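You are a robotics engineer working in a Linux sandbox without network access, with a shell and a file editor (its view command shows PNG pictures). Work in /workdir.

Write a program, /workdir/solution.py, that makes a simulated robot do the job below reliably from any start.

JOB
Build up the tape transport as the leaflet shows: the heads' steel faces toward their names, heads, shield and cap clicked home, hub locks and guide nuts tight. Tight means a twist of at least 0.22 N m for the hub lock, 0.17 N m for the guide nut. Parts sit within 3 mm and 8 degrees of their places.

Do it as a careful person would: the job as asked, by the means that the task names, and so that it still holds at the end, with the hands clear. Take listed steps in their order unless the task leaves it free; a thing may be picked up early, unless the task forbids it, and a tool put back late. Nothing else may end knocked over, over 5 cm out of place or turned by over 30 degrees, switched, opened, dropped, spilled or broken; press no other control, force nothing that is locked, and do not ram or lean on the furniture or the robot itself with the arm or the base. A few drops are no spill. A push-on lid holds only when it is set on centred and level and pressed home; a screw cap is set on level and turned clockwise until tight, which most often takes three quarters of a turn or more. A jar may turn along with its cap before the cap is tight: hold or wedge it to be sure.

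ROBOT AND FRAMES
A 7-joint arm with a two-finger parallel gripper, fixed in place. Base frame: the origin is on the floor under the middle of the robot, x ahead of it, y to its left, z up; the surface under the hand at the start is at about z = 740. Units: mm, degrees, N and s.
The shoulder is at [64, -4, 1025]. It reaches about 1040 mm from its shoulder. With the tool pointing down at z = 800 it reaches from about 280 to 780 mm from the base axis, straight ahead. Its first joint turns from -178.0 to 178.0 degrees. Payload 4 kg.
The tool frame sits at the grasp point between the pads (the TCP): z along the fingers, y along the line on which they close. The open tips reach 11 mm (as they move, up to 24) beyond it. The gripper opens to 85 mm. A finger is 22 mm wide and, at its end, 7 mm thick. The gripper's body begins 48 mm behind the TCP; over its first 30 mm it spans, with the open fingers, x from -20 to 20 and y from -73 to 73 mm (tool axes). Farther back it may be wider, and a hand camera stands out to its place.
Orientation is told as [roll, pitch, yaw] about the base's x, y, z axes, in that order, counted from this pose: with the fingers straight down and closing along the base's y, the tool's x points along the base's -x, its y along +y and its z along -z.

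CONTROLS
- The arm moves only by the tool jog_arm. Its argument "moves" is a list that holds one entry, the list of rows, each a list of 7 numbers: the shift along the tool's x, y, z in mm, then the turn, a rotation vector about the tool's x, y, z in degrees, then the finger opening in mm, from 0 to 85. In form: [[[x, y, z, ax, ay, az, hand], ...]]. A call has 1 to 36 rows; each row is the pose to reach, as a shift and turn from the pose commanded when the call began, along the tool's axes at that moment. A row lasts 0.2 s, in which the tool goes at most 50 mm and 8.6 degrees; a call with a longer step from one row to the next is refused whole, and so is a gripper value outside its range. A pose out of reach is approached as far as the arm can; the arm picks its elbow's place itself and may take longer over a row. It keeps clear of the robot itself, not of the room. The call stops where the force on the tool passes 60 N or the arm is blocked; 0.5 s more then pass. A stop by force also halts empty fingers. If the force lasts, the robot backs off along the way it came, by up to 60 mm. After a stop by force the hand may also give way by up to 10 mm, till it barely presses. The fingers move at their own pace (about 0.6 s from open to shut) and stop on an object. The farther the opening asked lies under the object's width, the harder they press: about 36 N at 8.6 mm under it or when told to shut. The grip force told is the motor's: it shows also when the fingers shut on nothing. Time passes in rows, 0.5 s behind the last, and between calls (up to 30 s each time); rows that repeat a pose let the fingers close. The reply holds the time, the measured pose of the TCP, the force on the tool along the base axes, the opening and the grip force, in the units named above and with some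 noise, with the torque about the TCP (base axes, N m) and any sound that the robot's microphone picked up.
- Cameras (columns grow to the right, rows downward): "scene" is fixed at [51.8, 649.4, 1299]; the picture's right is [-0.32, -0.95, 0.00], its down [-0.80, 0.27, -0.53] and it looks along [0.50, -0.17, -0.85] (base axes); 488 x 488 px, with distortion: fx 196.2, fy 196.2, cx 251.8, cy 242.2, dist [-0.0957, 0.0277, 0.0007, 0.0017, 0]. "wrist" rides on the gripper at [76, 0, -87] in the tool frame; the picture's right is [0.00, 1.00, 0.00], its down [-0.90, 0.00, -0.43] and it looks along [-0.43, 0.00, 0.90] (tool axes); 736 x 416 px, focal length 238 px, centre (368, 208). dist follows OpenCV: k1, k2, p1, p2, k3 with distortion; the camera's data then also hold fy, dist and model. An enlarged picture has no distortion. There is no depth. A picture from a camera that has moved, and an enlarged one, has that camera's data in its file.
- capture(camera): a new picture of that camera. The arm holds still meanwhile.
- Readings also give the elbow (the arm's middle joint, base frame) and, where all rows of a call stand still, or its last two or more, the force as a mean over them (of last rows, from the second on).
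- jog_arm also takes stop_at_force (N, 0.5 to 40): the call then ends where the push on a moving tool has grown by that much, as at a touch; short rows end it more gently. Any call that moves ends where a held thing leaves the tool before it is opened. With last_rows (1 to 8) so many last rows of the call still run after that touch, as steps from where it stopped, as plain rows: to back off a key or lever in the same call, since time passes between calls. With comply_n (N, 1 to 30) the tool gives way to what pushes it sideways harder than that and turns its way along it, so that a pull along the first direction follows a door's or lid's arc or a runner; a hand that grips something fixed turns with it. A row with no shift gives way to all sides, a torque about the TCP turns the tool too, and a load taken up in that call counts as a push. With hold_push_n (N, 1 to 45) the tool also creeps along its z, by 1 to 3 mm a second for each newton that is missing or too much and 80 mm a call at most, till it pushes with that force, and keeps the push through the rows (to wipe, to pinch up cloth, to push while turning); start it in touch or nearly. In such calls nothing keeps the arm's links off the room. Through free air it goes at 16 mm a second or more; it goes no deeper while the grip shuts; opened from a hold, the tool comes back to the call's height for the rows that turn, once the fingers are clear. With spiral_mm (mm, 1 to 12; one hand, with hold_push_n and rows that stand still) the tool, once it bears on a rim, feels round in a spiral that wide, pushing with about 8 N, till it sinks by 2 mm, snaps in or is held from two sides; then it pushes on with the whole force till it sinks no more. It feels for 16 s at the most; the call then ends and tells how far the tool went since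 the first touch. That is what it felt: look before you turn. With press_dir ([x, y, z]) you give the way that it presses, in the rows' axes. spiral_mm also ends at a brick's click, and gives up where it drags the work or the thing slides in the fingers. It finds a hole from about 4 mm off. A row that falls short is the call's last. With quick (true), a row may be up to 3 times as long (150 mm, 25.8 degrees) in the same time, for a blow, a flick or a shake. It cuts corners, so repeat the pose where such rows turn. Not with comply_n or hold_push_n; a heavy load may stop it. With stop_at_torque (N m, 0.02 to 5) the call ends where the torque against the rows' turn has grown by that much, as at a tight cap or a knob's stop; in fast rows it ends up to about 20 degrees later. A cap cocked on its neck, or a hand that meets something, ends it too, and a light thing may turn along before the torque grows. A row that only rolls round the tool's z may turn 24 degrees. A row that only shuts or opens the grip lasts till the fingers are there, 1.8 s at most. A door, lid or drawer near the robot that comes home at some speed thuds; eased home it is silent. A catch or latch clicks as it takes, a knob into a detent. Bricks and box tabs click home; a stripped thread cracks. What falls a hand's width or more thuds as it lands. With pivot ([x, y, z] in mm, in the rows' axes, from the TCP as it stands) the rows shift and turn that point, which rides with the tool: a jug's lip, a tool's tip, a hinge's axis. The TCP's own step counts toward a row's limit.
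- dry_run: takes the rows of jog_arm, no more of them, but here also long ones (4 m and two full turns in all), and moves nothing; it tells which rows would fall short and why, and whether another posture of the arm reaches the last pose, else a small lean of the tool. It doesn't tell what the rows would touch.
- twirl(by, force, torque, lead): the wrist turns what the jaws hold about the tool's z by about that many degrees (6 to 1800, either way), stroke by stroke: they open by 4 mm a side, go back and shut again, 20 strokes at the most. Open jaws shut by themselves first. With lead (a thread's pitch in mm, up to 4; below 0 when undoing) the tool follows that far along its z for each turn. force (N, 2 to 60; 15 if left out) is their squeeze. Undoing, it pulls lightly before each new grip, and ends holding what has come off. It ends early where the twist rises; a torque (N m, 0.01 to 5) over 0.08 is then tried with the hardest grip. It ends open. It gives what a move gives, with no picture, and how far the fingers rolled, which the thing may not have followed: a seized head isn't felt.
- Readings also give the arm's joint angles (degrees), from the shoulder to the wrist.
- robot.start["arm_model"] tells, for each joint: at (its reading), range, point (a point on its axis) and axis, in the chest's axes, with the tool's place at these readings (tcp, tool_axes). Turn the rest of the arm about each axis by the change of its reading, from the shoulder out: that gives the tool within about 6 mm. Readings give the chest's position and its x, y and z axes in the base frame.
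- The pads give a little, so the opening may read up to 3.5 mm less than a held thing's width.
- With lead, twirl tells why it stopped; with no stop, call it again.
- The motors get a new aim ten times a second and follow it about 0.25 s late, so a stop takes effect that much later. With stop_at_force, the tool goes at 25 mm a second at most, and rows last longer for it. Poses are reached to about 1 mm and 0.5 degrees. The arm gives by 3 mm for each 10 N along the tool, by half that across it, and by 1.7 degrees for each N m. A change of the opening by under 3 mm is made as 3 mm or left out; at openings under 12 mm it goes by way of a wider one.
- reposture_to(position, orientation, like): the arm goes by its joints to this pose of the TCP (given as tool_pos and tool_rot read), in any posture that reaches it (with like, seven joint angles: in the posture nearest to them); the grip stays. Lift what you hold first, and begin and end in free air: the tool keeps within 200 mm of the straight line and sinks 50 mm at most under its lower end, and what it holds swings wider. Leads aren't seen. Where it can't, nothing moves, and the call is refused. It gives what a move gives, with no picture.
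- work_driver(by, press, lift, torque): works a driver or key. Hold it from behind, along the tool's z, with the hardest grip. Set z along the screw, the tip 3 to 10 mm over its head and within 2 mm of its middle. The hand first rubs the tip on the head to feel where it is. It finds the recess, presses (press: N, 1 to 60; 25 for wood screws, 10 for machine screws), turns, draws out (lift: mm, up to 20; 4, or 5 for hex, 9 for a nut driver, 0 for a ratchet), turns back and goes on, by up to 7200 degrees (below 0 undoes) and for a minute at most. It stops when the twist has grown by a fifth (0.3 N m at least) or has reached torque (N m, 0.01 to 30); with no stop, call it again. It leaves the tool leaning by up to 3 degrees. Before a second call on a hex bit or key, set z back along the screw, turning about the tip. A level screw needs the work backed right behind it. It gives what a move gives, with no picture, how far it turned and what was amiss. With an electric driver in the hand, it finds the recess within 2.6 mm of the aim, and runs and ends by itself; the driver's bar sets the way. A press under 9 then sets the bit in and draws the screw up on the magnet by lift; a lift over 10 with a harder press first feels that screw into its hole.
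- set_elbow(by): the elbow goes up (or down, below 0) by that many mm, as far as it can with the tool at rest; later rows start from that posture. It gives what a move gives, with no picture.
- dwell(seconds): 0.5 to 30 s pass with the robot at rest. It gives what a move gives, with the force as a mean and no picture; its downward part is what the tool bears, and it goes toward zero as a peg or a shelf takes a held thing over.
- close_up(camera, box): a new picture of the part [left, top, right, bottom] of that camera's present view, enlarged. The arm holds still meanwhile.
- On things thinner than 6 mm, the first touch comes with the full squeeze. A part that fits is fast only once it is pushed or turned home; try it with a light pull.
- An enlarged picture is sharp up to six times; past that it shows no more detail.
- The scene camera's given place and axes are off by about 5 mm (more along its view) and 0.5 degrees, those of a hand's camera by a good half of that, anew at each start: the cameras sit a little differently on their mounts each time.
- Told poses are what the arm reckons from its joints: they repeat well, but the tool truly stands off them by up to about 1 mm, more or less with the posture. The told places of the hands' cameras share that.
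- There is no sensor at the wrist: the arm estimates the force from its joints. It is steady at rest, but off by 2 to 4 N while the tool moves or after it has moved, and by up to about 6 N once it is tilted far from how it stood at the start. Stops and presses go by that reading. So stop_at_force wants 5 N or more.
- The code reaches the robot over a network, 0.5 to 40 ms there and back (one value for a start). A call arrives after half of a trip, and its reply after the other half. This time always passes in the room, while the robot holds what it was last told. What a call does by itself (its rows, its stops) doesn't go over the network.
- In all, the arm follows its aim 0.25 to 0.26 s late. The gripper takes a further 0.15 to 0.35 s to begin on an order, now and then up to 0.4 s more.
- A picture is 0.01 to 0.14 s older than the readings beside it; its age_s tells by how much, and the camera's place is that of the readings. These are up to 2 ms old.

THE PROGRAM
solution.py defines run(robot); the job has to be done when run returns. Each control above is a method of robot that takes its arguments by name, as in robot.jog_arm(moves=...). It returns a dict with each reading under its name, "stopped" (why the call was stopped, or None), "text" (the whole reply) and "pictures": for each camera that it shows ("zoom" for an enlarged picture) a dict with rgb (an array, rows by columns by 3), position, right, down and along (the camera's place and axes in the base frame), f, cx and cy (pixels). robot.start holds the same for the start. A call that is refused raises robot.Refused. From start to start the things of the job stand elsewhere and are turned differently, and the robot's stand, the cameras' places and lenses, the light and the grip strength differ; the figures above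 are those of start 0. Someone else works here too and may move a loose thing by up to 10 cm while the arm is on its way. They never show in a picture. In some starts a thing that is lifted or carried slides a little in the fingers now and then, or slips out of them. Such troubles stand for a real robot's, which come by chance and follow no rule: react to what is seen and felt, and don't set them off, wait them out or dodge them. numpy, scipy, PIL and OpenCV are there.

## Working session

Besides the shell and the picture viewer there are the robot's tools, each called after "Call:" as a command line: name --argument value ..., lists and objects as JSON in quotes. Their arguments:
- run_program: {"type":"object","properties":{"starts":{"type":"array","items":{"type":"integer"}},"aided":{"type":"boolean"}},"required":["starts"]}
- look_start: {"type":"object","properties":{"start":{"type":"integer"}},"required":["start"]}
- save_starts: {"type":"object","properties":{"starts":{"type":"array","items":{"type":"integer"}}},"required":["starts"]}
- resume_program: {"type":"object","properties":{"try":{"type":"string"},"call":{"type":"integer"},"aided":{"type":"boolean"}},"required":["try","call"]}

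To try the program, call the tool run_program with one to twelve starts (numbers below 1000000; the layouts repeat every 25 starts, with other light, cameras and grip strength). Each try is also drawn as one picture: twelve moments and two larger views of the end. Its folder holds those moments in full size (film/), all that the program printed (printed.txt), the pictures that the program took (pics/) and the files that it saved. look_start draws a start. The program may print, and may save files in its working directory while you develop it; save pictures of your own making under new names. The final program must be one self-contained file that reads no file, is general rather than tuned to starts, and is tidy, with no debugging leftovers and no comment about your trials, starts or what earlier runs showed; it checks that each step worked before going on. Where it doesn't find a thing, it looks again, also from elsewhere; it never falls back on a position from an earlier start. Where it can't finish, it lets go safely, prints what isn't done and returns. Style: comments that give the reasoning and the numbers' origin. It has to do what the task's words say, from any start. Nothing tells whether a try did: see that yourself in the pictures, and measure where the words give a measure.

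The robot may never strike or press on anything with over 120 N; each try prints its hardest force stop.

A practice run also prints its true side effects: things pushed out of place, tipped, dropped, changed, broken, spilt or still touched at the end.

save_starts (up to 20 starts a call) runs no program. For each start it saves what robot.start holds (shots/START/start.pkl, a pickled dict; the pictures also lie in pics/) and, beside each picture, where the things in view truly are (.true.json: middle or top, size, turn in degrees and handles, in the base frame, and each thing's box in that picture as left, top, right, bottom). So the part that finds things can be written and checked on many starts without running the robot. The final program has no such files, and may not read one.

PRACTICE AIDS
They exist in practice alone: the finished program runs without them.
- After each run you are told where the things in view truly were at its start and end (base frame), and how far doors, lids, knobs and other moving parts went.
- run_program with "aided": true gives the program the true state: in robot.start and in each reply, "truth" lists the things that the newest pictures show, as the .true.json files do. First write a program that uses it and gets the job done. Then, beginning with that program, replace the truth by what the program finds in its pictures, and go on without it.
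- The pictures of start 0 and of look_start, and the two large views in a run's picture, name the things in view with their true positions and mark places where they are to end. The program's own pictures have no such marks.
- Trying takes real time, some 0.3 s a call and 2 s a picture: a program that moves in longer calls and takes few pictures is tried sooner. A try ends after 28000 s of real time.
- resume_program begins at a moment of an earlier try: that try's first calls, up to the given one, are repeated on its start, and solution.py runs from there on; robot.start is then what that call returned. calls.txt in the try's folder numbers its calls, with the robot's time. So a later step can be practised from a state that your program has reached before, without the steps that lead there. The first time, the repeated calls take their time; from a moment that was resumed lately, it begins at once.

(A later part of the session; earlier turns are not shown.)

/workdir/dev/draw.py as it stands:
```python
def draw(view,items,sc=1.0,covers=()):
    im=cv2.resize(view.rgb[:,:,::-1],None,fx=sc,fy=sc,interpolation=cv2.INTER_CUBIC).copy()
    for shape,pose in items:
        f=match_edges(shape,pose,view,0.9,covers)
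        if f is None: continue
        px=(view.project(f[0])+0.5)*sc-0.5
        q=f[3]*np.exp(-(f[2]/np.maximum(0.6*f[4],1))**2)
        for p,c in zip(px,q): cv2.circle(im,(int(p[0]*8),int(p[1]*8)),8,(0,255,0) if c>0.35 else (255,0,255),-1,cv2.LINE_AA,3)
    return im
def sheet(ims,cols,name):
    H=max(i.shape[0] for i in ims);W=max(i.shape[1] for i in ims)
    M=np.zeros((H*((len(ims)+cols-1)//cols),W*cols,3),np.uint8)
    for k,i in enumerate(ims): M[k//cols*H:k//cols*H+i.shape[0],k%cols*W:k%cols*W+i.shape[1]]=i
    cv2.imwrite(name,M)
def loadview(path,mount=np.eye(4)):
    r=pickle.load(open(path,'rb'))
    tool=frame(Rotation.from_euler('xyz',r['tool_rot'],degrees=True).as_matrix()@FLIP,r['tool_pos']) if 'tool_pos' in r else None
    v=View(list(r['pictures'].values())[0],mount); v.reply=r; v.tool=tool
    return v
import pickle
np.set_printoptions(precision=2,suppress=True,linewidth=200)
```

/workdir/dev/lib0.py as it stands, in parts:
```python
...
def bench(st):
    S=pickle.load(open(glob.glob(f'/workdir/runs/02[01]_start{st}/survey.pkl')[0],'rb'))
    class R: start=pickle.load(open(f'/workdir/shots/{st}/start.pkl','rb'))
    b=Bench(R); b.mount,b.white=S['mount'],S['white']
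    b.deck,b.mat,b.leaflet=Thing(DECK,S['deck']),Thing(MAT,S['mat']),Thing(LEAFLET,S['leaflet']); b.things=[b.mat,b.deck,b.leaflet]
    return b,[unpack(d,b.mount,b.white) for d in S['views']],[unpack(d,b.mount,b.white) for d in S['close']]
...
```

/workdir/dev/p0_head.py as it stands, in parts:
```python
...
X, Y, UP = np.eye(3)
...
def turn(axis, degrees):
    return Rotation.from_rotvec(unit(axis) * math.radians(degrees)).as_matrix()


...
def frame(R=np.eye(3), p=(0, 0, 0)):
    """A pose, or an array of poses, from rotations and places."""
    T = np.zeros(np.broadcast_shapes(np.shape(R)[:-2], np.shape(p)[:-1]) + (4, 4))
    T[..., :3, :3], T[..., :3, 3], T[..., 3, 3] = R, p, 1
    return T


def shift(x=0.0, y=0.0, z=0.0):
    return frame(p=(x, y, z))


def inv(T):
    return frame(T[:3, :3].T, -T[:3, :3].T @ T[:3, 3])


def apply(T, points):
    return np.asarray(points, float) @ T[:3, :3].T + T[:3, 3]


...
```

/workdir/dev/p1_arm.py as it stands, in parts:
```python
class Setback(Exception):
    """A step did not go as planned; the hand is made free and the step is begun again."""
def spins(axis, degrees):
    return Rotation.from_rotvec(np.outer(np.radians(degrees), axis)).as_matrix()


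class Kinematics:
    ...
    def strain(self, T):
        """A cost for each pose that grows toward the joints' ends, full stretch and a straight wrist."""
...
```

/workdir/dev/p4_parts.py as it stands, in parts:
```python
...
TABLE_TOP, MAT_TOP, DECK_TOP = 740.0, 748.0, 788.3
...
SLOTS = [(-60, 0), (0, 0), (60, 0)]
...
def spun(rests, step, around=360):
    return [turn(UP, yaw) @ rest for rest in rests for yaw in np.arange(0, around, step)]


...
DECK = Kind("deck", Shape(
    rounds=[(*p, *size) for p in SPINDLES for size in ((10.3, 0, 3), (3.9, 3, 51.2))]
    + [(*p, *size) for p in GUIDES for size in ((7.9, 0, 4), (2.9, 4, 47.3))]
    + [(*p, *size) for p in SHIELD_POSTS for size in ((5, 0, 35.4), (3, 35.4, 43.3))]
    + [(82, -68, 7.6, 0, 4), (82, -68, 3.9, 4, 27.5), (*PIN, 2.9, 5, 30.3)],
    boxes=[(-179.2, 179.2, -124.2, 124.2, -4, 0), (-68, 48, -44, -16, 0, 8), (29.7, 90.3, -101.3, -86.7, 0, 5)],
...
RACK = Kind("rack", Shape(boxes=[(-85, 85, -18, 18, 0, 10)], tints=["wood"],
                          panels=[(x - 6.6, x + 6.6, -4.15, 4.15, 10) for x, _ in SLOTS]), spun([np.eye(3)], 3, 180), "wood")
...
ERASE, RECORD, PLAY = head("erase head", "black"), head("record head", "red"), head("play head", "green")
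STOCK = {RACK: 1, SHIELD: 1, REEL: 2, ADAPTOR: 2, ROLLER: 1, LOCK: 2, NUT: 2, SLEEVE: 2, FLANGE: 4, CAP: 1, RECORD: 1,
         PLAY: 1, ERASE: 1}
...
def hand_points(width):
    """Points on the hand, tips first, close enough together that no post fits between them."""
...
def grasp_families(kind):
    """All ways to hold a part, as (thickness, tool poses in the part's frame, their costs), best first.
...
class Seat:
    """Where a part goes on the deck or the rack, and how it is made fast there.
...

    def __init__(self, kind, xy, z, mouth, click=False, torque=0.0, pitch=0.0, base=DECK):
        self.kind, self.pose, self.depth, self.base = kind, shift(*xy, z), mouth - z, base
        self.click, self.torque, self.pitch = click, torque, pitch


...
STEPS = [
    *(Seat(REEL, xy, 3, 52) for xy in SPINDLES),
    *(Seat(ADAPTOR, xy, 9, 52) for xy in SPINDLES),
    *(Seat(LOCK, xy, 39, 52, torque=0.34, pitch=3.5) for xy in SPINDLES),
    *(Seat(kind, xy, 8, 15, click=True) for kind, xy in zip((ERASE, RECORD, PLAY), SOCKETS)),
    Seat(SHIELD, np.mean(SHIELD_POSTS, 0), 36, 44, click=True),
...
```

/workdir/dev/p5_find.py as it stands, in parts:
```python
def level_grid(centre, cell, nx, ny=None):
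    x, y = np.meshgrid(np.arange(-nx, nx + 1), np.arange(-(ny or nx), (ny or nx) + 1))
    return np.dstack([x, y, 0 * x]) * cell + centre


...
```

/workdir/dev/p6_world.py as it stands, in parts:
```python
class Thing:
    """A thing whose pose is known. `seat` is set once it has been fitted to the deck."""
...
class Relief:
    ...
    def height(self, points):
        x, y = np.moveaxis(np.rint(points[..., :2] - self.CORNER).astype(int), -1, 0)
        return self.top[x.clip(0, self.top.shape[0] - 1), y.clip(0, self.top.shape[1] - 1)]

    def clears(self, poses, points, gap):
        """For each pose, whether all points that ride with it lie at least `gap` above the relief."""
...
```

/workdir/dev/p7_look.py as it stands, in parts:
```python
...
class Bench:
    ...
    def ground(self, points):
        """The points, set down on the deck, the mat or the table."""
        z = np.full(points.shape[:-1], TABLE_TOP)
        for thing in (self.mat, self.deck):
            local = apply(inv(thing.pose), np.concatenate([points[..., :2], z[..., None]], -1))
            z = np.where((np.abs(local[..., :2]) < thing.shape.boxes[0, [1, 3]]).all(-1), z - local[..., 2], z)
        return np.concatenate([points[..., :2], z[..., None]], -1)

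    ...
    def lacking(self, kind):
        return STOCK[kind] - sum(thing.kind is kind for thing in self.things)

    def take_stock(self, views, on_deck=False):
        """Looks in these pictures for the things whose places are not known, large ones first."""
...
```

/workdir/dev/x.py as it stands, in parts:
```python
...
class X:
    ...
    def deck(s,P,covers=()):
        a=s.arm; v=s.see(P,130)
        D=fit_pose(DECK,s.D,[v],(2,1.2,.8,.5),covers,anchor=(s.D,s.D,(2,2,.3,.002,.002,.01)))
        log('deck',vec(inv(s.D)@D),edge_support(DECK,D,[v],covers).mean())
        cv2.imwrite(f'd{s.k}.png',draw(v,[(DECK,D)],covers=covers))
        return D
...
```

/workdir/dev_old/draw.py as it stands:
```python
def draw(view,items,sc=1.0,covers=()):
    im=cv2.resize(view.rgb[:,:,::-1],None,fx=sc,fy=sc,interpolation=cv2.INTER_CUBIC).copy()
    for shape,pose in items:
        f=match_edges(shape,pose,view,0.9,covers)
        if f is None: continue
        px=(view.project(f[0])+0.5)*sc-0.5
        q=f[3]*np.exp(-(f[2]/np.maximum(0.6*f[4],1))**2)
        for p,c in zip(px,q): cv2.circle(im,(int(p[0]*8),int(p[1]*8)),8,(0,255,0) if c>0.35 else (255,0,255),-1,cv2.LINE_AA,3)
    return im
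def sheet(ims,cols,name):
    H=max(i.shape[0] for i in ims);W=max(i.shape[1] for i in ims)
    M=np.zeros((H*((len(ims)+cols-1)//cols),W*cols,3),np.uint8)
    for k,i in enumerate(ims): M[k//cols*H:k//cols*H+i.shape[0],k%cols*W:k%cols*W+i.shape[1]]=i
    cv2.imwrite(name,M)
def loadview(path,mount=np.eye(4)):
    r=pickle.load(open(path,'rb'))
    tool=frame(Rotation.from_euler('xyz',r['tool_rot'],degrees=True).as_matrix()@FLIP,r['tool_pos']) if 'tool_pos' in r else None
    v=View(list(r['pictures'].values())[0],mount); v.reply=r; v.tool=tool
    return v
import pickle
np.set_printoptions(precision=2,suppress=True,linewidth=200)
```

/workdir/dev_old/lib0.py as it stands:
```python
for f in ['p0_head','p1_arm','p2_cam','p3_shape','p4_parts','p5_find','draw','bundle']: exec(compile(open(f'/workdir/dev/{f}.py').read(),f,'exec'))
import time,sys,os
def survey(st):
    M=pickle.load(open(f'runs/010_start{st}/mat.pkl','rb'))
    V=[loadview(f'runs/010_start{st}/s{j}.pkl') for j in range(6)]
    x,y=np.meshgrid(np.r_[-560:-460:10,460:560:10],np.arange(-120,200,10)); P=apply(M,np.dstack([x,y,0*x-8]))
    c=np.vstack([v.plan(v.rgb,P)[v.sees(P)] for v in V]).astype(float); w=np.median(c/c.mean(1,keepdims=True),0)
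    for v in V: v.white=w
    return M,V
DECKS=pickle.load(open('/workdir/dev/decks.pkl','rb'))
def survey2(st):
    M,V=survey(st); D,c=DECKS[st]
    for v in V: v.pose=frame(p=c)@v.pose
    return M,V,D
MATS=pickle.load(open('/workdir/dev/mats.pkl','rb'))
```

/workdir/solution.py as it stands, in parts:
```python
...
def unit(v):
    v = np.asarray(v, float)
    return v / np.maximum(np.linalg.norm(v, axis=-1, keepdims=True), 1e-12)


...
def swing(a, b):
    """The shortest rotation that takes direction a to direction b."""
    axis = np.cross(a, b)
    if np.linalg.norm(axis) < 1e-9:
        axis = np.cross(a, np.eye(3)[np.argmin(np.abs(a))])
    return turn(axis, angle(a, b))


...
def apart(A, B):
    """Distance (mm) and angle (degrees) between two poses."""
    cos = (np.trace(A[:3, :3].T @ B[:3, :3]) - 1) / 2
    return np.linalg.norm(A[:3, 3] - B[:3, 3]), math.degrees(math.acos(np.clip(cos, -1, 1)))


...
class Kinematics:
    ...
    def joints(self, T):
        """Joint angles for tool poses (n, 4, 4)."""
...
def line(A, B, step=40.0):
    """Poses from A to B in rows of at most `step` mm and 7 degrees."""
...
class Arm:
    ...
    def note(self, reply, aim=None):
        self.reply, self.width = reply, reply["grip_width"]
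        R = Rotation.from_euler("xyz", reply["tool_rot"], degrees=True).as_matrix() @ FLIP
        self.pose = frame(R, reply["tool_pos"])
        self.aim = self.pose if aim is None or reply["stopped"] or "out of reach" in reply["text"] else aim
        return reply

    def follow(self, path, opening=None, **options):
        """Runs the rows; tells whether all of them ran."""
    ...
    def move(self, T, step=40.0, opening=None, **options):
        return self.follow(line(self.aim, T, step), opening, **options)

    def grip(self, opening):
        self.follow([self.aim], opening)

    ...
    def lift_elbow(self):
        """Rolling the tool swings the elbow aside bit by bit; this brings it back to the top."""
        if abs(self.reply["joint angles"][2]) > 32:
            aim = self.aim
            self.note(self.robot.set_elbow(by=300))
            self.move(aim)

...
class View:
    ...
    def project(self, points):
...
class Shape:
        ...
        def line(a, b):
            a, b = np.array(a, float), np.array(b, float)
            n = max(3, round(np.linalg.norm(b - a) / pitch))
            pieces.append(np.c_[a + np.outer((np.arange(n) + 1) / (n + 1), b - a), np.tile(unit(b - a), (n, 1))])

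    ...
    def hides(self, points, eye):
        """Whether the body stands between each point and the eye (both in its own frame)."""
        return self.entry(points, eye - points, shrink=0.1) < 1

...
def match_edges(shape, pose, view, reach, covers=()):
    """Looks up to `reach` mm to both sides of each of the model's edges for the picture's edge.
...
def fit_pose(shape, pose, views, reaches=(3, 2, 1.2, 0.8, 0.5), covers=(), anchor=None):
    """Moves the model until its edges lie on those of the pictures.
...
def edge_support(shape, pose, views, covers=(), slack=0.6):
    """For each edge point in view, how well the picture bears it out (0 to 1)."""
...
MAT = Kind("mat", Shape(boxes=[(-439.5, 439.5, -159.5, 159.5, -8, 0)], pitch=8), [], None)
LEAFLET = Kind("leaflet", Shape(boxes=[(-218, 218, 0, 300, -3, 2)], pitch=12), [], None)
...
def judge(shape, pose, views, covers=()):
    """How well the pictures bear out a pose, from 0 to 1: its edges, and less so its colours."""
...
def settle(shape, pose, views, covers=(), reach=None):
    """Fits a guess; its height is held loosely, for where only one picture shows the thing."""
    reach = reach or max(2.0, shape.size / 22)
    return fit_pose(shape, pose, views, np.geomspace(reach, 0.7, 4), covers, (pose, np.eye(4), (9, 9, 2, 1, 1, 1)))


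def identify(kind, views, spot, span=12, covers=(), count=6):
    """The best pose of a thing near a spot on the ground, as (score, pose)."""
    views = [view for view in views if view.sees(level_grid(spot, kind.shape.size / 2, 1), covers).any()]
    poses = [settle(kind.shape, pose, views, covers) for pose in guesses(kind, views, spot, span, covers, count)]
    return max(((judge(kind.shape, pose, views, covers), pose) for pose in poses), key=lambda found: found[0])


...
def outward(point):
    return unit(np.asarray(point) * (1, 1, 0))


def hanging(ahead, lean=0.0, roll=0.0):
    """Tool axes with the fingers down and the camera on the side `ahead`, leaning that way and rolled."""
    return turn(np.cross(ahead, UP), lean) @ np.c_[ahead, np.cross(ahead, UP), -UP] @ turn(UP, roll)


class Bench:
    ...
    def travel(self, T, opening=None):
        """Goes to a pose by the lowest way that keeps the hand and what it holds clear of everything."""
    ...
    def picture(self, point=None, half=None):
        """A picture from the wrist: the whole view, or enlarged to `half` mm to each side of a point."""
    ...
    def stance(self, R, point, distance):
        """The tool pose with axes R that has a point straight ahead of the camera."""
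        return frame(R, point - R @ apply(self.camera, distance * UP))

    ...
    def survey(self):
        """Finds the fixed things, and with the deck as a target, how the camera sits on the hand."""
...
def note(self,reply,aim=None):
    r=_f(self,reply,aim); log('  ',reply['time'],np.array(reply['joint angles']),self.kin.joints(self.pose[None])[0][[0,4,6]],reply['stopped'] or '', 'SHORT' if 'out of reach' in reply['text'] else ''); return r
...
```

View /workdir/view/sc.png

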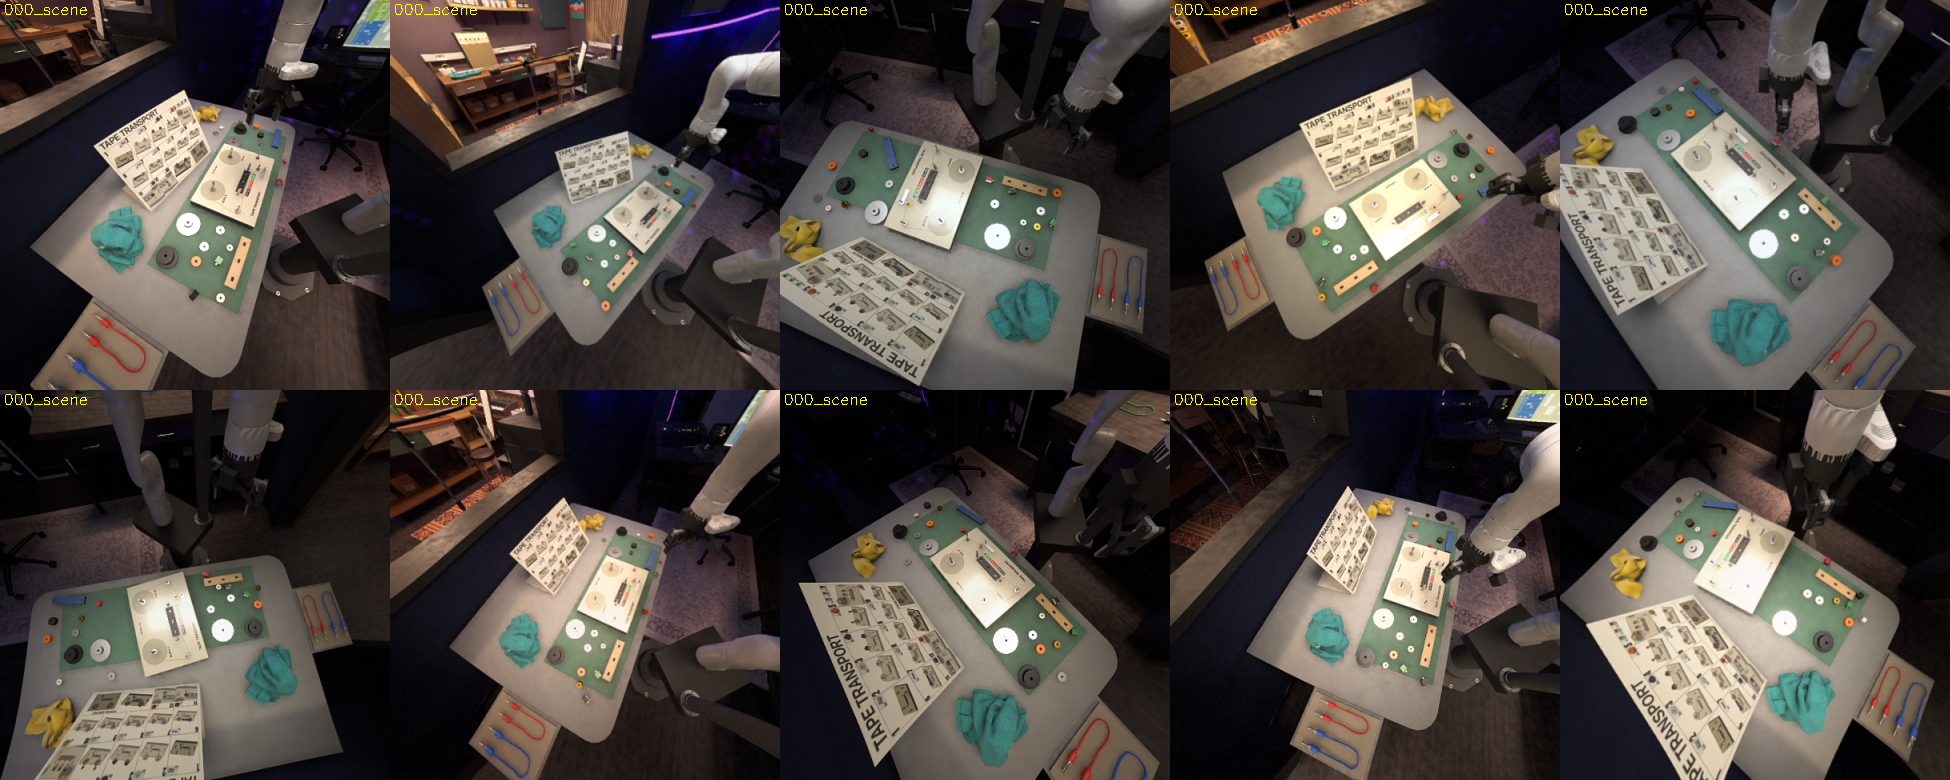

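```bash
cd /workdir; cat > dev/p8_plan.py <<'E'
def lean_of(tools):
    return np.degrees(np.arccos(np.clip(-tools[..., 2, 2], -1, 1)))


class Goal:
    """Poses in which a part may be put down, with a cost each; `seats` is None for the bare mat."""

    def __init__(self, poses, costs=0.0, seats=None):
        self.poses, self.costs = np.array(poses).reshape(-1, 4, 4), costs
        self.seats = seats or [None] * len(self.poses)


class Planner(Bench):
    """Chooses how to take a part so that it can also be put where it has to go."""

    def base_of(self, seat):
        return next(thing for thing in self.things if thing.kind is seat.base)

    def seat_pose(self, seat):
        return self.base_of(seat).pose @ seat.pose

    def seat_goal(self, seats):
        """A part that may slide the last bit can be let go a little early where the fingers lack room."""
        options = [(self.seat_pose(seat) @ shift(z=early) @ alike, 0.25 * early, seat) for seat in seats
                   for alike in seat.kind.alike if alike[2, 2] > 0
                   for early in ((0,) if seat.torque or seat.depth < 12 else (0, 3, 7))]
        poses, costs, seats = zip(*options) if options else ((), (), ())
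        return Goal(poses, np.array(costs), seats)

    def free_spots(self, thing):
        """The most open places on the mat that the hand reaches from straight above, with a cost each."""
        cell = 4.0
        grid = apply(self.mat.pose, level_grid(0, cell, 106, 36))
        free = np.pad(self.relief(thing).height(grid) < MAT_TOP + 1, 1)
        room = cv2.distanceTransform(free.astype(np.uint8), cv2.DIST_L2, 5)[1:-1, 1:-1] * cell - thing.shape.size
        radius = np.hypot(grid[..., 0], grid[..., 1])
        cost = ((60 - room).clip(0) / 30) ** 2 + (np.abs(radius - 590) / 130) ** 4 + np.linalg.norm(grid - thing.middle, axis=2) / 700
        cost[(room < 3) | (radius > 760)] = np.inf
        spots = []
        while len(spots) < 8 and np.isfinite(cost.min()):
            spots.append((grid.reshape(-1, 3)[cost.argmin()], cost.min()))
            cost[np.linalg.norm(grid - spots[-1][0], axis=2) < 45] = np.inf
        return spots

    def mat_goal(self, thing, turns):
        poses, costs = [], []
        for (spot, cost), R in itertools.product(self.free_spots(thing), turns):
            poses.append(frame(R, spot - R @ thing.shape.middle * (1, 1, 0) - (thing.shape.points @ R[2]).min() * UP))
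            costs.append(cost)
        return Goal(poses, np.array(costs))

    def upright_goal(self, thing):
        """A head stands only in a free slot of the rack, any other part on the mat."""
        if thing.kind not in (ERASE, RECORD, PLAY):
            return self.mat_goal(thing, spins(UP, np.arange(0, 360, 15)))
        slots = [Seat(thing.kind, xy, 10, 17, base=RACK, yaw=yaw) for xy in SLOTS for yaw in (0, 180) if not self.lacking(RACK)]
        relief, footprint = self.relief(thing), thing.shape.points * (1.3, 1.3, 0)
        return self.seat_goal([slot for slot in slots if relief.clears(self.seat_pose(slot)[None], footprint, -2)[0]])

    def lying_goal(self, thing, seat):
        """On its side on the mat; each pose also bears the cost of righting the part from there."""
        sides = [turn(X, 90) @ turn(UP, spin) for spin in range(0, 360, 90)]
        goal = self.mat_goal(thing, spun(sides, 20))
        relief, onward = self.relief(thing), np.full(len(goal.poses), 30.0)
        after = [(0.0, self.seat_goal([seat])), (REGRASP, self.upright_goal(thing))]
        for (thickness, grasps, costs), (detour, then) in itertools.product(grasp_families(thing.kind), after):
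            if np.isfinite(self.placing(then, grasps[0])).any():
                taking = self.effort(goal.poses @ grasps[0], 35)
                for grasp, cost in zip(grasps[::2], costs[::2]):
                    put = self.landing(relief, then, grasp, thickness, 20) if (taking + detour + cost < onward).any() else None
                    if put is not None:
                        total = taking + detour + cost + put[0]
                        better = np.flatnonzero(total < onward)
                        better = better[relief.clears(goal.poses[better] @ grasp, hand_points(round(thickness + 15)), 2)]
                        onward[better] = total[better]
        goal.costs = goal.costs + np.where(onward < 30, onward - RIGHTING, np.inf)
        return goal

    def goals(self, thing, seat):
        """The seat, and places where the part can be taken anew, each with the least cost of that detour."""
        yield 0.0, lambda: self.seat_goal([seat])
        yield REGRASP, lambda: self.upright_goal(thing)
        if thing.shape.size < 30:
            yield REGRASP + RIGHTING, lambda: self.lying_goal(thing, seat)

    def effort(self, tools, easy_lean):
        """A cost for tool poses at the work: it grows with their lean and as the closing line leaves the level."""
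        lean, skew = lean_of(tools), np.degrees(np.arcsin(np.abs(tools[:, 2, 1]).clip(0, 1)))
        cost = np.where((lean > 68) | (skew > 42), np.inf, (lean / easy_lean) ** 2 + (skew / 15) ** 2)
        able = np.isfinite(cost)
        if able.any():
            cost[able] += self.arm.kin.strain(tools[able])
        return cost

    def cheapest(self, relief, tools, costs, widths, limit=np.inf):
        """The number of the cheapest pose that leaves the hand room at these openings, or None."""
        order = np.argsort(costs)[:np.sum(costs < limit)]
        for batch in np.split(order, [3, 12, 40]):
            for width in widths:
                batch = batch[relief.clears(tools[batch], hand_points(round(width)), 1.2)]
            if len(batch):
                return batch[0]
        return None

    def placing(self, goal, grasp):
        """The costs of a goal's poses with this grasp. A part to be screwed must lie along the tool's axis."""
        if any(seat and seat.torque for seat in goal.seats[:1]) and (lean_of(grasp) > 4 or np.hypot(*inv(grasp)[:2, 3]) > 2):
            return np.full(len(goal.poses), np.inf)
        return goal.costs + self.effort(goal.poses @ grasp, 25)

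    def landing(self, relief, goal, grasp, thickness, limit):
        """The best of a goal's poses for a part held with this grasp, as (cost, pose, seat), or None."""
        costs = self.placing(goal, grasp)
        j = self.cheapest(relief, goal.poses @ grasp, costs, (thickness + 7, thickness), limit)
        return None if j is None else (costs[j], goal.poses[j], goal.seats[j])

    def plan(self, thing, seat):
        """The best way to move a part on: (its pose, grasp, thickness, opening) and (new pose, seat or None)."""
        relief, starts = self.relief(thing), thing.pose @ thing.kind.alike
        families = [(family, self.effort(starts @ family[1][0], 35)) for family in grasp_families(thing.kind)]
        best, found = 45.0, None
        for detour, make_goal in self.goals(thing, seat):
            if detour >= best:
                break
            goal = make_goal()
            ranked = [(taking.min(), self.placing(goal, family[1][0]).min(initial=np.inf), family, taking)
                      for family, taking in families if taking.min() < best]
            for least_take, least_put, (thickness, grasps, costs), taking in sorted(ranked, key=lambda item: item[0] + item[1]):
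                for (grasp, cost), (play, tight) in itertools.product(zip(grasps, costs), ((15, 0.0), (7, 1.5))):
                    left = best - detour - cost - tight
                    if least_take + least_put < left:
                        i = self.cheapest(relief, starts @ grasp, taking, (thickness + play, thickness), left - least_put)
                        put = None if i is None else self.landing(relief, goal, grasp, thickness, left - taking[i])
                        if put is not None:
                            best = best - left + taking[i] + put[0]
                            found = (starts[i], grasp, thickness, thickness + play), put[1:]
        DEBUG('plan', thing, best, found)
        if found is None:
            raise Setback(f"no way was found to take the {thing.kind.name}")
        return found

    def destination(self, thing, seat, grasp, thickness):
        """Where to put the part as it now lies in the hand, as (pose, seat or None), or None."""
        relief, best, found = self.relief(thing), 60.0, None
        for detour, make_goal in self.goals(thing, seat):
            put = self.landing(relief, make_goal(), grasp, thickness, best - detour) if detour < best else None
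            if put is not None:
                best, found = detour + put[0], put[1:]
        return found


E
python3 - <<'E'
import re
p='/workdir/dev/p8_plan.py'; s=open(p).read()
s='''# Costs in planning. A lean of 35 degrees in taking, or of 25 in putting down, counts 1.
REGRASP = 3.0         # putting a part down and taking it anew
RIGHTING = 5.0        # the least that it takes to turn a lying part upright: a lean of 45 degrees at both ends


'''+s
open(p,'w').write(s)
p='/workdir/dev/p4_parts.py'; s=open(p).read()
s=s.replace('''pitch=0.0, base=DECK):
        self.kind, self.pose, self.depth, self.base = kind, shift(*xy, z), mouth - z, base''','''pitch=0.0, base=DECK, yaw=0):
        self.kind, self.pose, self.depth, self.base = kind, frame(turn(UP, yaw), (*xy, z)), mouth - z, base''')
open(p,'w').write(s)
E
cat > dev/t.py <<'E'
exec(open('dev/lib0.py').read())
Bench=Planner; K={k.name:k for k in STOCK}
for st in map(int,sys.argv[1:]):
    b,V,C=bench(st); b.things+=[Thing(K[n],T) for n,T in pickle.load(open(f'dev/things{st}.pkl','rb'))]
    for x in b.things[3:]:
        P=apply(x.pose,x.shape.points); x.pose=shift(z=-(P[:,2]-b.ground(P)[:,2]).min())@x.pose
    txt=''; t=time.time()
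    def DEBUG(tag,th,best,found): global last; last=best
    for seat in STEPS:
        th=min((x for x in b.things if x.kind is seat.kind and not x.seat),key=lambda x:np.linalg.norm(x.middle-b.seat_pose(seat)[:3,3]))
        name=' '+''.join(w[:3] for w in seat.kind.name.split())
        for n in range(4):
            try: f,(T,s2)=b.plan(th,seat)
            except Setback: txt+=name+'!!FAIL'; break
            a,p=lean_of(f[0]@f[1]),lean_of(T@f[1])
            if s2 is not seat or last>2.5 or n: txt+=name+f'[{"S" if s2 is seat else "R" if s2 else "M" if T[2,2]>.9 else "L"} {a:.0f}/{p:.0f} c{last:.1f}{"t" if f[3]-f[2]<10 else ""}]'; name=''
            th.pose=T
            if s2 is seat: break
        th.pose=b.seat_pose(seat); th.seat=seat
    print(st,round(time.time()-t),'s',txt)
E
(python3 dev/t.py 0 2 5 7 9 & python3 dev/t.py 12 13 16 19; wait)
```

```text
12 17 s  erahea[L 15/0 c10.9][S 45/44 c6.6] rechea[L 6/7 c10.8][S 45/44 c7.2] plahea[R 32/58 c13.0][S 2/1 c0.3]
13 5 s  erahea[S 46/45 c7.6] rechea[S 23/30 c3.5] plahea[L 7/0 c11.4][S 68/23 c6.1] guisle[S 27/45 c6.2] guifla[S 28/30 c4.2] guinut[M 14/15 c4.6][S 0/0 c0.6]
16 12 s  erahea[R 30/57 c12.7][S 3/0 c0.5] rechea[L 11/0 c11.5][S 60/30 c6.2] plahea[S 39/52 c8.4] guisle[L 17/8 c11.0][S 68/22 c6.1]
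19 12 s  hubada[S 24/30 c3.3] erahea[L 7/8 c13.2][S 45/45 c7.9] rechea[L 6/8 c11.2][S 68/22 c6.1] plahea[L 2/0 c9.6][S 68/22 c6.1] guinut[M 7/23 c5.1][S 0/0 c0.6]
0 14 s  erahea[S 27/30 c3.9] rechea[S 19/38 c4.4] plahea[S 35/53 c9.0] guinut[M 9/38 c7.2][S 0/0 c0.6] cap[L 12/8 c11.5][S 68/23 c7.2]
2 10 s  erahea[L 2/0 c12.0][S 68/24 c6.2] rechea[L 2/0 c10.3][S 68/24 c6.2] plahea[S 67/24 c7.8] guifla[S 20/21 c3.6] guinut[M 11/38 c7.1][S 0/1 c0.6] cap[L 7/8 c11.0][S 68/22 c7.2]
5 15 s  hubloc[M 16/15 c4.6][S 0/1 c0.5] erahea[L 6/8 c15.2][S 38/53 c8.0] rechea[L 1/0 c11.1][S 45/44 c6.8] plahea[R 58/30 c9.0][S 3/1 c0.4] guisle[S 25/22 c3.2] guinut[M 27/15 c4.9][S 0/1 c0.6]
7 11 s  hubada[S 20/30 c2.6] erahea[L 3/0 c11.5][S 60/30 c6.2] rechea[S 11/38 c4.2] plahea[L 1/8 c15.8][R 60/27 c9.1][S 3/0 c0.4] guifla[S 15/15 c2.9]
9 13 s  hubloc[M 8/8 c4.0][S 0/0 c0.5] erahea[L 3/0 c14.6][R 60/29 c9.9][S 2/0 c0.7] rechea[L 3/0 c11.4][S 68/22 c6.0] plahea[S 45/45 c7.8] guisle[S 51/45 c8.5]
```

```bash
cd /workdir; cat > dev/p9_work.py <<'E'
def along(axis, distance, T):
    return frame(p=distance * axis) @ T


class Fitter(Planner):
    """Takes the parts and fits them, and checks each step by camera and by feel."""

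    def look_around(self, point, half, without=None, count=2):
        """Enlarged pictures of a point from close by, from directions well apart."""
        turns = [hanging(outward(point), lean, roll) for lean in (-15, 0, 15, 30, 45) for roll in range(-135, 136, 45)]
        tools = np.array([self.stance(R, point, distance) for distance in (190, 270) for R in turns])
        eyes, rolls = (tools @ self.camera)[:, :3, 3], self.arm.kin.joints(tools)[:, 6]
        sights = unit(eyes - point)
        costs = self.arm.kin.strain(tools) + np.repeat((0, 1.5), len(turns)) + ((1 - sights[:, 2]) / 0.25) ** 2
        costs[~self.relief(margin=10).clears(tools, hand_points(85), 20)] = np.inf
        for shape, pose in self.covers(without):
            costs += 6 * shape.hides(apply(inv(pose), point), apply(inv(pose), eyes))
        views = []
        for _ in range(count):
            best = np.argmin(costs + np.abs(rolls - self.arm.reply["joint angles"][6]) / 150)
            if np.isinf(costs[best]):
                raise Setback("a place could not be looked at")
            self.travel(tools[best], 85)
            views.append(self.picture(point, half))
            costs += 10 * np.exp((sights @ sights[best] - 1) / 0.09)       # falls off within some 35 degrees
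        return views

    def rested(self, shape, pose):
        """A pose freed of the small errors in lean and height that the pictures leave."""
        flat = unit(np.where(np.abs(pose[2, :3]) < 0.07, 0, pose[2, :3]))
        R = swing(pose[:3, :3] @ flat, UP) @ pose[:3, :3]
        pose = frame(R, apply(pose, shape.middle) - R @ shape.middle)
        points = apply(pose, shape.points)
        gap = (points[:, 2] - self.ground(points)[:, 2]).min() - 0.2
        return shift(z=-gap) @ pose if gap < 4 else pose

    def inspect(self, thing):
        """Finds a loose part's pose from close by."""
        kind, covers = thing.kind, self.covers(thing)
        views = self.look_around(thing.middle, 1.2 * thing.shape.size + 30, thing)
        score, pose = identify(kind, views, self.ground(thing.middle), 16, covers)
        known = settle(thing.shape, thing.pose, views, covers)
        score, pose = max((score, pose), (judge(kind, known, views, covers), known), key=lambda found: found[0])
        DEBUG('inspect', thing, score, pose, views, self)
        if score < 0.8 * kind.sure:
            self.things.remove(thing)
            raise Setback(f"the {kind.name} is not where it was")
        thing.pose, thing.score = self.rested(thing.shape, pose), score

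    def close_in(self, T, axis):
        """Friction leaves the tool some tenths beside its aim; nudges along the axis take most of that out."""
        arm = self.arm
        arm.follow(line(arm.aim, T, 12) + [T])
        for _ in range(3):
            miss = T[:3, 3] - arm.pose[:3, 3]
            if np.linalg.norm(np.cross(miss, axis)) < 0.25:
                break
            aim = frame(p=0.7 * miss) @ arm.aim
            arm.follow([along(axis, 2, aim), aim, aim])
        DEBUG('close', T, self)

    def pick(self, thing, start, grasp, thickness, opening):
        arm, covers = self.arm, self.covers(thing)
        back = -(start @ grasp)[:3, 2]
        self.travel(along(back if back[2] > 0.9 else UP, 40, start @ grasp), opening)
        view = self.picture(thing.middle, 1.2 * thing.shape.size + 15)
        pose = fit_pose(thing.shape, start, [view], (2.5, 1.5, 0.9, 0.5), covers, (start, np.eye(4), (3, 3, 0.02, 0.002, 0.002, 0.01)))
        score = judge(thing.kind, pose, [view], covers)
        DEBUG('last', thing, score, start, pose, view, self)
        if score < 0.5 * thing.score or apart(pose, start)[0] > 3.5:
            raise Setback(f"the {thing.kind.name} has moved")
        tool = frame(p=(pose - start)[:3, 3]) @ start @ grasp
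        way = unit(arm.aim[:3, 3] - tool[:3, 3])
        arm.move(along(way, 20, tool), 10, stop_at_force=8)
        arm.move(frame(p=tool[:3, 3] + 20 * way - arm.pose[:3, 3]) @ along(way, -20, arm.aim), 2.5, stop_at_force=8)
        DEBUG('down', tool, self)
        if apart(arm.pose, tool)[0] > 3:
            raise Setback(f"the fingers met something beside the {thing.kind.name}")
        arm.grip(max(thickness - 9, 0))
        x, _, z = apply(inv(arm.pose), tool[:3, 3])
        self.held, self.hold, self.thickness = thing, shift(x=x, z=z) @ inv(grasp), arm.width
        DEBUG('grip', thickness, self)
        if abs(arm.width + 1 - thickness) > 3.5:
            raise Setback(f"the {thing.kind.name} is not between the fingers")
        arm.move(shift(z=25) @ arm.aim, 6)

    def check_hold(self, view):
        """Measures how the part lies between the pads, which fix all but its slide and turn along them."""
        thing, tool = self.held, self.arm.pose
        known = tool @ self.hold
        covers = self.covers(thing)
        pose = fit_pose(thing.shape, known, [view], (2.5, 1.5, 0.9, 0.5), covers, (known, tool, (1, 0.1, 0.02, 0.001, 0.01, 0.002)))
        score = judge(thing.kind, pose, [view], covers)
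        DEBUG('hold', thing, score, known, pose, view, self)
        self.hold = inv(tool) @ pose

    def locate(self, base, views):
        """Measures where the deck or the rack stands; what has been fitted to it goes along."""
        covers = [*self.covers(base), *([(self.held.shape, self.arm.pose @ self.hold)] if self.held else ())]
        pose = fit_pose(base.shape, base.pose, views, (3, 2, 1.2, 0.8, 0.5), covers,
                        (base.pose, base.pose, (3, 3, 0.03, 0.0002, 0.0002, 0.01)))
        score = edge_support(base.shape, pose, views, covers)
        DEBUG('locate', base, score, pose, views, covers, self)
        for thing in self.things:
            if thing.seat and thing.seat.base is base.kind:
                thing.pose = pose @ inv(base.pose) @ thing.pose
        base.pose = pose

    def put(self, pose, seat):
        """Lowers the held part onto a seat or the mat; tells how far above its pose it came to rest."""
        arm, thing = self.arm, self.held
        base = self.base_of(seat) if seat else self.mat
        local, axis, depth = inv(base.pose) @ pose, base.pose[:3, 2], seat.depth if seat else 0
        self.travel(along(axis, depth + 12, pose @ inv(self.hold)))
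        middle = apply(arm.pose @ self.hold, thing.shape.middle)
        views = [self.picture(middle - 10 * axis, 1.2 * thing.shape.size + 18)]
        self.check_hold(views[0])
        if seat:
            self.locate(base, views + [self.picture(middle - (depth + 12) * axis, 130)])
        tool = base.pose @ local @ inv(self.hold)
        self.close_in(along(axis, depth + 4, tool), axis)
        arm.move(along(axis, -depth - 5.5, arm.aim), 1.3, stop_at_force=7)
        left = axis @ (arm.pose - tool)[:3, 3]
        DEBUG('put', left, tool, self)
        return left

    def let_go(self, seat):
        arm, thing = self.arm, self.held
        thing.pose = self.seat_pose(seat) if seat else self.rested(thing.shape, arm.pose @ self.hold)
        thing.seat, self.held = seat, None
        arm.grip(self.thickness + 8)
        arm.move(shift(z=30 + (seat.depth if seat else 0)) @ arm.aim, 10)

    def press(self, seat):
        arm, axis = self.arm, self.seat_pose(seat)[:3, 2]
        arm.move(along(axis, -16, arm.aim), 0.8, stop_at_force=30)
        DEBUG('press', seat, self)

    def screw(self, seat):
        for _ in range(3):
            self.arm.note(self.robot.twirl(by=1800, force=20, torque=seat.torque, lead=seat.pitch))
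            DEBUG('screw', seat, self)
            if self.arm.reply["stopped"]:
                break

    def fit(self, seat):
        """One step of the leaflet."""
        for _ in range(4):
            loose = [thing for thing in self.things if thing.kind is seat.kind and not (thing.seat and thing.seat.base is DECK)]
            thing = min(loose, key=lambda thing: np.linalg.norm(thing.middle - self.seat_pose(seat)[:3, 3]))
            self.inspect(thing)
            taking, (pose, place) = self.plan(thing, seat)
            self.pick(thing, *taking)
            self.put(pose, place)
            if place is seat and seat.click:
                self.press(seat)
            if place is seat and seat.torque:
                self.screw(seat)
            self.let_go(place)
            if place is seat:
                DEBUG('done', thing, self)
                return


E
cat > dev/dbg.py <<'E'


import pickle, time as _time, os
np.set_printoptions(precision=2,suppress=True,linewidth=200)
LOG=open('log.txt','a'); NCALL=[0]; NIM=[0]
def log(*a): print(*a,file=LOG,flush=True)
def vec(T): return np.r_[T[:3,3],Rotation.from_matrix(T[:3,:3]).as_rotvec(degrees=True)]
def pack(v): return dict(rgb=cv2.imencode('.png',v.rgb)[1],f=v.f,fy=v.fy,cx=v.centre[0],cy=v.centre[1],position=v.told[:3,3],right=v.told[:3,0],down=v.told[:3,1],along=v.told[:3,2],hand=v.covers[0][1],w=v.covers[0][0].boxes[1,2]*2)
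def draw(view,items,covers=()):
    im=view.rgb[:,:,::-1].copy()
    for shape,pose in items:
        f=match_edges(shape,pose,view,0.9,covers)
        if f is None: continue
        px=view.project(f[0]); q=f[3]*np.exp(-(f[2]/np.maximum(0.6*f[4],1))**2)
        for p,c in zip(px,q): cv2.circle(im,(int(p[0]*8),int(p[1]*8)),10,(0,255,0) if c>0.35 else (255,0,255),-1,cv2.LINE_AA,3)
    return im
def shot(tag,views,items,covers=(),**data):
    NIM[0]+=1; name=f'd{NIM[0]:03d}_{tag}'
    cv2.imwrite(name+'.jpg',np.hstack([cv2.resize(draw(v,items,covers),(736,416)) for v in views]))
    pickle.dump(dict(views=[pack(v) for v in views],**data),open(name+'.pkl','wb'))
    return name
def state(b):
    return dict(mount=b.mount,white=b.white,things=[(t.kind.name,t.pose,t.score,STEPS.index(t.seat) if t.seat in STEPS else None) for t in b.things],held=b.things.index(b.held) if b.held in b.things else None,hold=b.hold,thickness=getattr(b,'thickness',None),aim=b.arm.aim,opening=b.arm.opening)
def brief(b):
    r=b.arm.reply; return f"t={r['time']:.0f} call={NCALL[0]} F={np.array(r['force'])} w={r['grip_width']} {r['stopped'] or ''}"
def extra(r):
    return ' | '.join(l for l in r['text'].split('\n') if not any(l.startswith(k) for k in ('time','tool_','force','torque','grip','joint','elbow','chest','mean')))[:400]
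def DEBUG(tag,*a):
    if tag=='survey':
        b,views,close,wide=a; log('deck',vec(b.deck.pose),'mount',vec(b.mount),brief(b))
        shot('survey',views,[(DECK.shape,b.deck.pose)],state=state(b))
    elif tag=='plan':
        th,best,found=a
        if found: (s,g,t,o),(p,seat)=found; log('  plan',f'c={best:.1f} lean {lean_of(s@g):.0f}/{lean_of(p@g):.0f} t={t} open={o}','to',seat.base.name if seat else 'mat','hold',vec(inv(g)))
    elif tag=='inspect':
        th,score,pose,views,b=a; log(th.kind.name,'inspect',f'{score:.2f} (was {th.score:.2f})',vec(pose)[:3],'moved',(apply(pose,th.shape.middle)-th.middle),'up',pose[2,:3],'rest',vec(b.rested(th.shape,pose))[2]-pose[2,3],shot('inspect',views,[(th.shape,pose)],state=state(b),kind=th.kind.name,pose=pose),brief(b))
    elif tag=='last':
        th,score,start,pose,view,b=a; log('  last',f'{score:.2f}',(pose-start)[:3,3],shot('last',[view],[(th.shape,pose)],state=state(b),kind=th.kind.name,pose=pose,known=start))
    elif tag=='down':
        tool,b=a; log('  down',vec(inv(tool)@b.arm.pose),brief(b))
    elif tag=='grip':
        t,b=a; log('  grip',t,brief(b))
    elif tag=='close':
        T,b=a; log('  close',(b.arm.pose-T)[:3,3],vec(inv(T)@b.arm.pose)[3:])
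    elif tag=='hold':
        th,score,known,pose,view,b=a; t=b.arm.pose; log('  hold',f'{score:.2f}',(pose-known)[:3,3]@t[:3,:3],Rotation.from_matrix(pose[:3,:3]@known[:3,:3].T).as_rotvec(degrees=True)@t[:3,:3],shot('hold',[view],[(th.shape,pose)],state=state(b),kind=th.kind.name,pose=pose,known=known),brief(b))
    elif tag=='locate':
        base,score,pose,views,covers,b=a; log('  locate',f'{score:.2f}',vec(inv(base.pose)@pose),shot('locate',views,[(base.shape,pose)],covers,state=state(b),pose=pose))
    elif tag=='put':
        left,tool,b=a; log('  put left',f'{left:.1f}',(b.arm.pose-tool)[:3,3],brief(b),extra(b.arm.reply))
    elif tag in('press','screw'):
        seat,b=a; log('  '+tag,vec(inv(b.seat_pose(seat))@b.arm.pose@b.hold)[:3],brief(b),extra(b.arm.reply))
    elif tag=='done':
        th,b=a; log('  DONE',brief(b)); pickle.dump(state(b),open(f'state{NCALL[0]}.pkl','wb'))
    elif tag!='cand': log('  '+tag,*a)
class Counted:
    def __init__(self,robot): self.r=robot; self.start=robot.start; self.Refused=robot.Refused
    def __getattr__(self,name):
        def call(**k):
            NCALL[0]+=1; return getattr(self.r,name)(**k)
        return call
def restore(robot,folder,call):
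    st=int(folder.split('start')[1]); S=pickle.load(open(f'/workdir/runs/{folder}/state{call}.pkl','rb'))
    R=Counted(robot); now=robot.start; R.start=pickle.load(open(f'/workdir/runs/{folder}/start.pkl','rb')); NCALL[0]=call
    pickle.dump(R.start,open('start.pkl','wb'))
    b=Fitter(R); b.mount,b.white=S['mount'],S['white']; K={k.name:k for k in (*STOCK,DECK,MAT,LEAFLET)}
    for name,pose,score,seat in S['things']:
        t=Thing(K[name],pose,score); t.seat=None if seat is None else STEPS[seat]; b.things.append(t)
    b.mat,b.deck,b.leaflet=b.things[:3]; b.arm.note(now,S['aim']); b.arm.opening=S['opening']
    return b
def fresh(robot):
    pickle.dump(robot.start,open('start.pkl','wb')); return Fitter(Counted(robot))
E
cat > dev/e6.py <<'E'
def run(robot):
    b=fresh(robot); b.take_stock(b.survey()); log('lacking',{k.name:b.lacking(k) for k in STOCK if b.lacking(k)})
    for seat in STEPS:
        try: b.fit(seat)
        except Setback as e:
            log('SETBACK',e,brief(b),extra(b.arm.reply)); break
E
cat > dev/mk.sh <<'E'
cd /workdir; cat dev/p[0-9]_*.py dev/dbg.py dev/$1.py > solution.py; python3 -m py_compile solution.py
E
sh dev/mk.sh e6
```

```text
(no output)
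```

Call:
run_program --starts '[13]'

```text
start 13: the program crashed; ended at 174 s after 82 calls; force stops 0; side effects: tr hub0 is still touched; picture: runs/022_start13/film.png
truly, at the start (base frame, mm): transport deck middle [520.0, 366.0, 794.0], turned -42.0 degrees; reel table middle [382.0, 587.0, 758.0], turned -45.0 degrees; hub adaptor middle [308.0, 688.0, 763.0], turned -102.0 degrees; guide flange middle [307.0, 467.0, 752.0], turned -150.0 degrees; guide flange middle [272.0, 579.0, 752.0], turned -71.0 degrees; guide sleeve middle [133.0, 598.0, 756.0], turned 152.0 degrees; reel table middle [794.0, 265.0, 758.0], turned 43.0 degrees; hub adaptor middle [825.0, 144.0, 763.0], turned -45.0 degrees; guide flange middle [657.0, 127.0, 752.0], turned -174.0 degrees; guide flange middle [914.0, 63.0, 744.0], turned 56.0 degrees; guide sleeve middle [891.0, 178.0, 752.0], turned 137.0 degrees; pinch roller middle [761.0, -24.0, 755.0], turned -178.0 degrees; hub lock middle [113.0, 553.0, 756.0], turned -58.0 degrees; guide nut middle [199.0, 647.0, 754.0], turned -165.0 degrees; hub lock middle [736.0, 177.0, 756.0], turned -15.0 degrees; guide nut middle [822.0, -40.0, 746.0], turned -16.0 degrees
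truly, at the end (base frame, mm): transport deck middle [520.0, 366.0, 794.0], turned -42.0 degrees; reel table middle [491.0, 482.0, 801.0], turned -57.0 degrees; hub adaptor middle [309.0, 688.0, 790.0], turned -102.0 degrees; guide flange middle [307.0, 467.0, 752.0], turned -150.0 degrees; guide flange middle [272.0, 579.0, 752.0], turned -71.0 degrees; guide sleeve middle [133.0, 598.0, 756.0], turned 152.0 degrees; reel table middle [639.0, 348.0, 801.0], turned 47.0 degrees; hub adaptor middle [825.0, 144.0, 763.0], turned -45.0 degrees; guide flange middle [657.0, 127.0, 752.0], turned -174.0 degrees; guide flange middle [914.0, 63.0, 744.0], turned 56.0 degrees; pinch roller middle [761.0, -24.0, 755.0], turned -178.0 degrees; hub lock middle [113.0, 553.0, 756.0], turned -58.0 degrees; guide nut middle [199.0, 647.0, 754.0], turned -165.0 degrees; hub lock middle [736.0, 177.0, 756.0], turned -15.0 degrees; black erase head middle [255.0, 522.0, 758.0], turned 155.0 degrees; red record head middle [228.0, 355.0, 752.0], turned -150.0 degrees
Traceback (most recent call last):
  File "solution.py", line 1554, in run
    try: b.fit(seat)
         ~~~~~^^^^^^
  File "solution.py", line 1468, in fit
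    self.put(pose, place)
    ~~~~~~~~^^^^^^^^^^^^^
  File "solution.py", line 1428, in put
    self.travel(along(axis, depth + 12, pose @ inv(self.hold)))
    ~~~~~~~~~~~^^^^^^^^^^^^^^^^^^^^^^^^^^^^^^^^^^^^^^^^^^^^^^^^
  File "solution.py", line 1037, in travel
    if not arm.follow(paced(up + over + down) + [T], opening):
           ~~~~~~~~~~^^^^^^^^^^^^^^^^^^^^^^^^^^^^^^^^^^^^^^^^
  File "solution.py", line 171, in follow
    self.note(self.robot.jog_arm(moves=[rows.tolist()], **options), self.aim @ steps[-1])
              ~~~~~~~~~~~~~~~~~~^^^^^^^^^^^^^^^^^^^^^^^^^^^^^^^^^^
  File "solution.py", line 1538, in call
    NCALL[0]+=1; return getattr(self.r,name)(**k)
                        ~~~~~~~~~~~~~~~~~~~~^^^^^
Refused: row 3 steps farther than a row can; nothing moved
```

```bash
cd /workdir; d=$(ls -d runs/* | tail -1); echo $d; cut -c1-260 $d/log.txt
```

```text
runs/022_start13
deck [520.22 365.31 788.28  -0.18   0.01 -42.02] mount [-1.11  0.8  -0.33  0.08  0.06  0.14] t=59 call=29 F=[-1.3  1.5  1.1] w=85.2 
lacking {}
reel table inspect 0.82 (was 0.76) [381.8  585.96 748.61] moved [-0.02  0.12  0.35] up [ 0. -0.  1.] rest -0.4084432703797347 d002_inspect t=88 call=35 F=[0.4 2.4 0.7] w=85.2 
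  plan c=0.5 lean 0/0 t=32 open=47 to deck hold [  0.    0.   31.3   0.  180.    0. ]
  last 0.83 [-0.32 -0.14  0.02] d003_last
  down [-0.18 -0.19  0.53  0.2  -0.2  -0.2 ] t=97 call=39 F=[-0.9  1.1  0.4] w=47.3 
  grip 32 t=98 call=40 F=[-1.4  1.3  0.3] w=30.7 
  hold 0.81 [ 0.39 -0.31  0.  ] [-0.02  0.26  0.  ] d004_hold t=102 call=43 F=[-0.3  0.5  0.4] w=30.7 
  locate 0.71 [-0.17  0.5   0.   -0.   -0.    0.04] d005_locate
  close [-0.08 -0.12 -0.47] [ 0.03  0.14 -0.48]
  put left 0.3 [-0.11  0.13  0.33] t=114 call=48 F=[-1.2 -0.6  3.6] w=30.7  
  DONE t=118 call=50 F=[-0.9 -0.3 -0.5] w=38.4 
reel table inspect 0.75 (was 0.47) [792.01 262.93 748.65] moved [-0.33 -0.69  4.55] up [-0.12 -0.12  0.98] rest -0.6765312289475105 d006_inspect t=125 call=54 F=[ 0.9  0.7 -0.5] w=84.7 
  plan c=2.4 lean 13/22 t=32 open=47 to deck hold [-12.07   0.    30.29   0.   157.5    0.  ]
  last 0.83 [ 0.   -0.35  0.01] d007_last
  down [-0.25  0.29  0.22 -0.12 -0.22 -0.1 ] t=133 call=58 F=[-0.7  1.3  1.3] w=46.8 
  grip 32 t=134 call=59 F=[-0.8  0.8  0.9] w=31.2 
  hold 0.79 [ 0.72 -0.3  -0.  ] [0.   0.31 0.  ] d008_hold t=138 call=62 F=[ 0.4  1.6 -0.8] w=31.2 
  locate 0.00 [ 0.23 -0.15  0.   -0.    0.   -0.06] d009_locate
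  close [ 0.08 -0.09  0.15] [ 0.09 -0.04 -0.47]
  put left 0.3 [-0.25  0.46  0.25] t=153 call=69 F=[-0.9  3.2  2.9] w=31.2  
  DONE t=156 call=71 F=[ 0.   1.6 -0.4] w=39.6 
hub adaptor inspect 0.55 (was 0.54) [307.14 687.11 747.89] moved [-0.36 -1.   -0.06] up [0.   0.01 1.  ] rest 0.3170396516082974 d010_inspect t=162 call=75 F=[ 0.   4.  -1.3] w=85.2 
  plan c=0.5 lean 8/7 t=50 open=65 to deck hold [ -2.61   0.    32.12   0.   172.5    0.  ]
  last 0.57 [ 0.48 -0.07 -0.01] d011_last
  down [ 0.09  0.38  0.6   0.14 -0.2  -0.3 ] t=171 call=79 F=[-1.1  0.4  1. ] w=65.3 
  grip 50 t=172 call=80 F=[-0.7  0.5  0.8] w=49.9 
```

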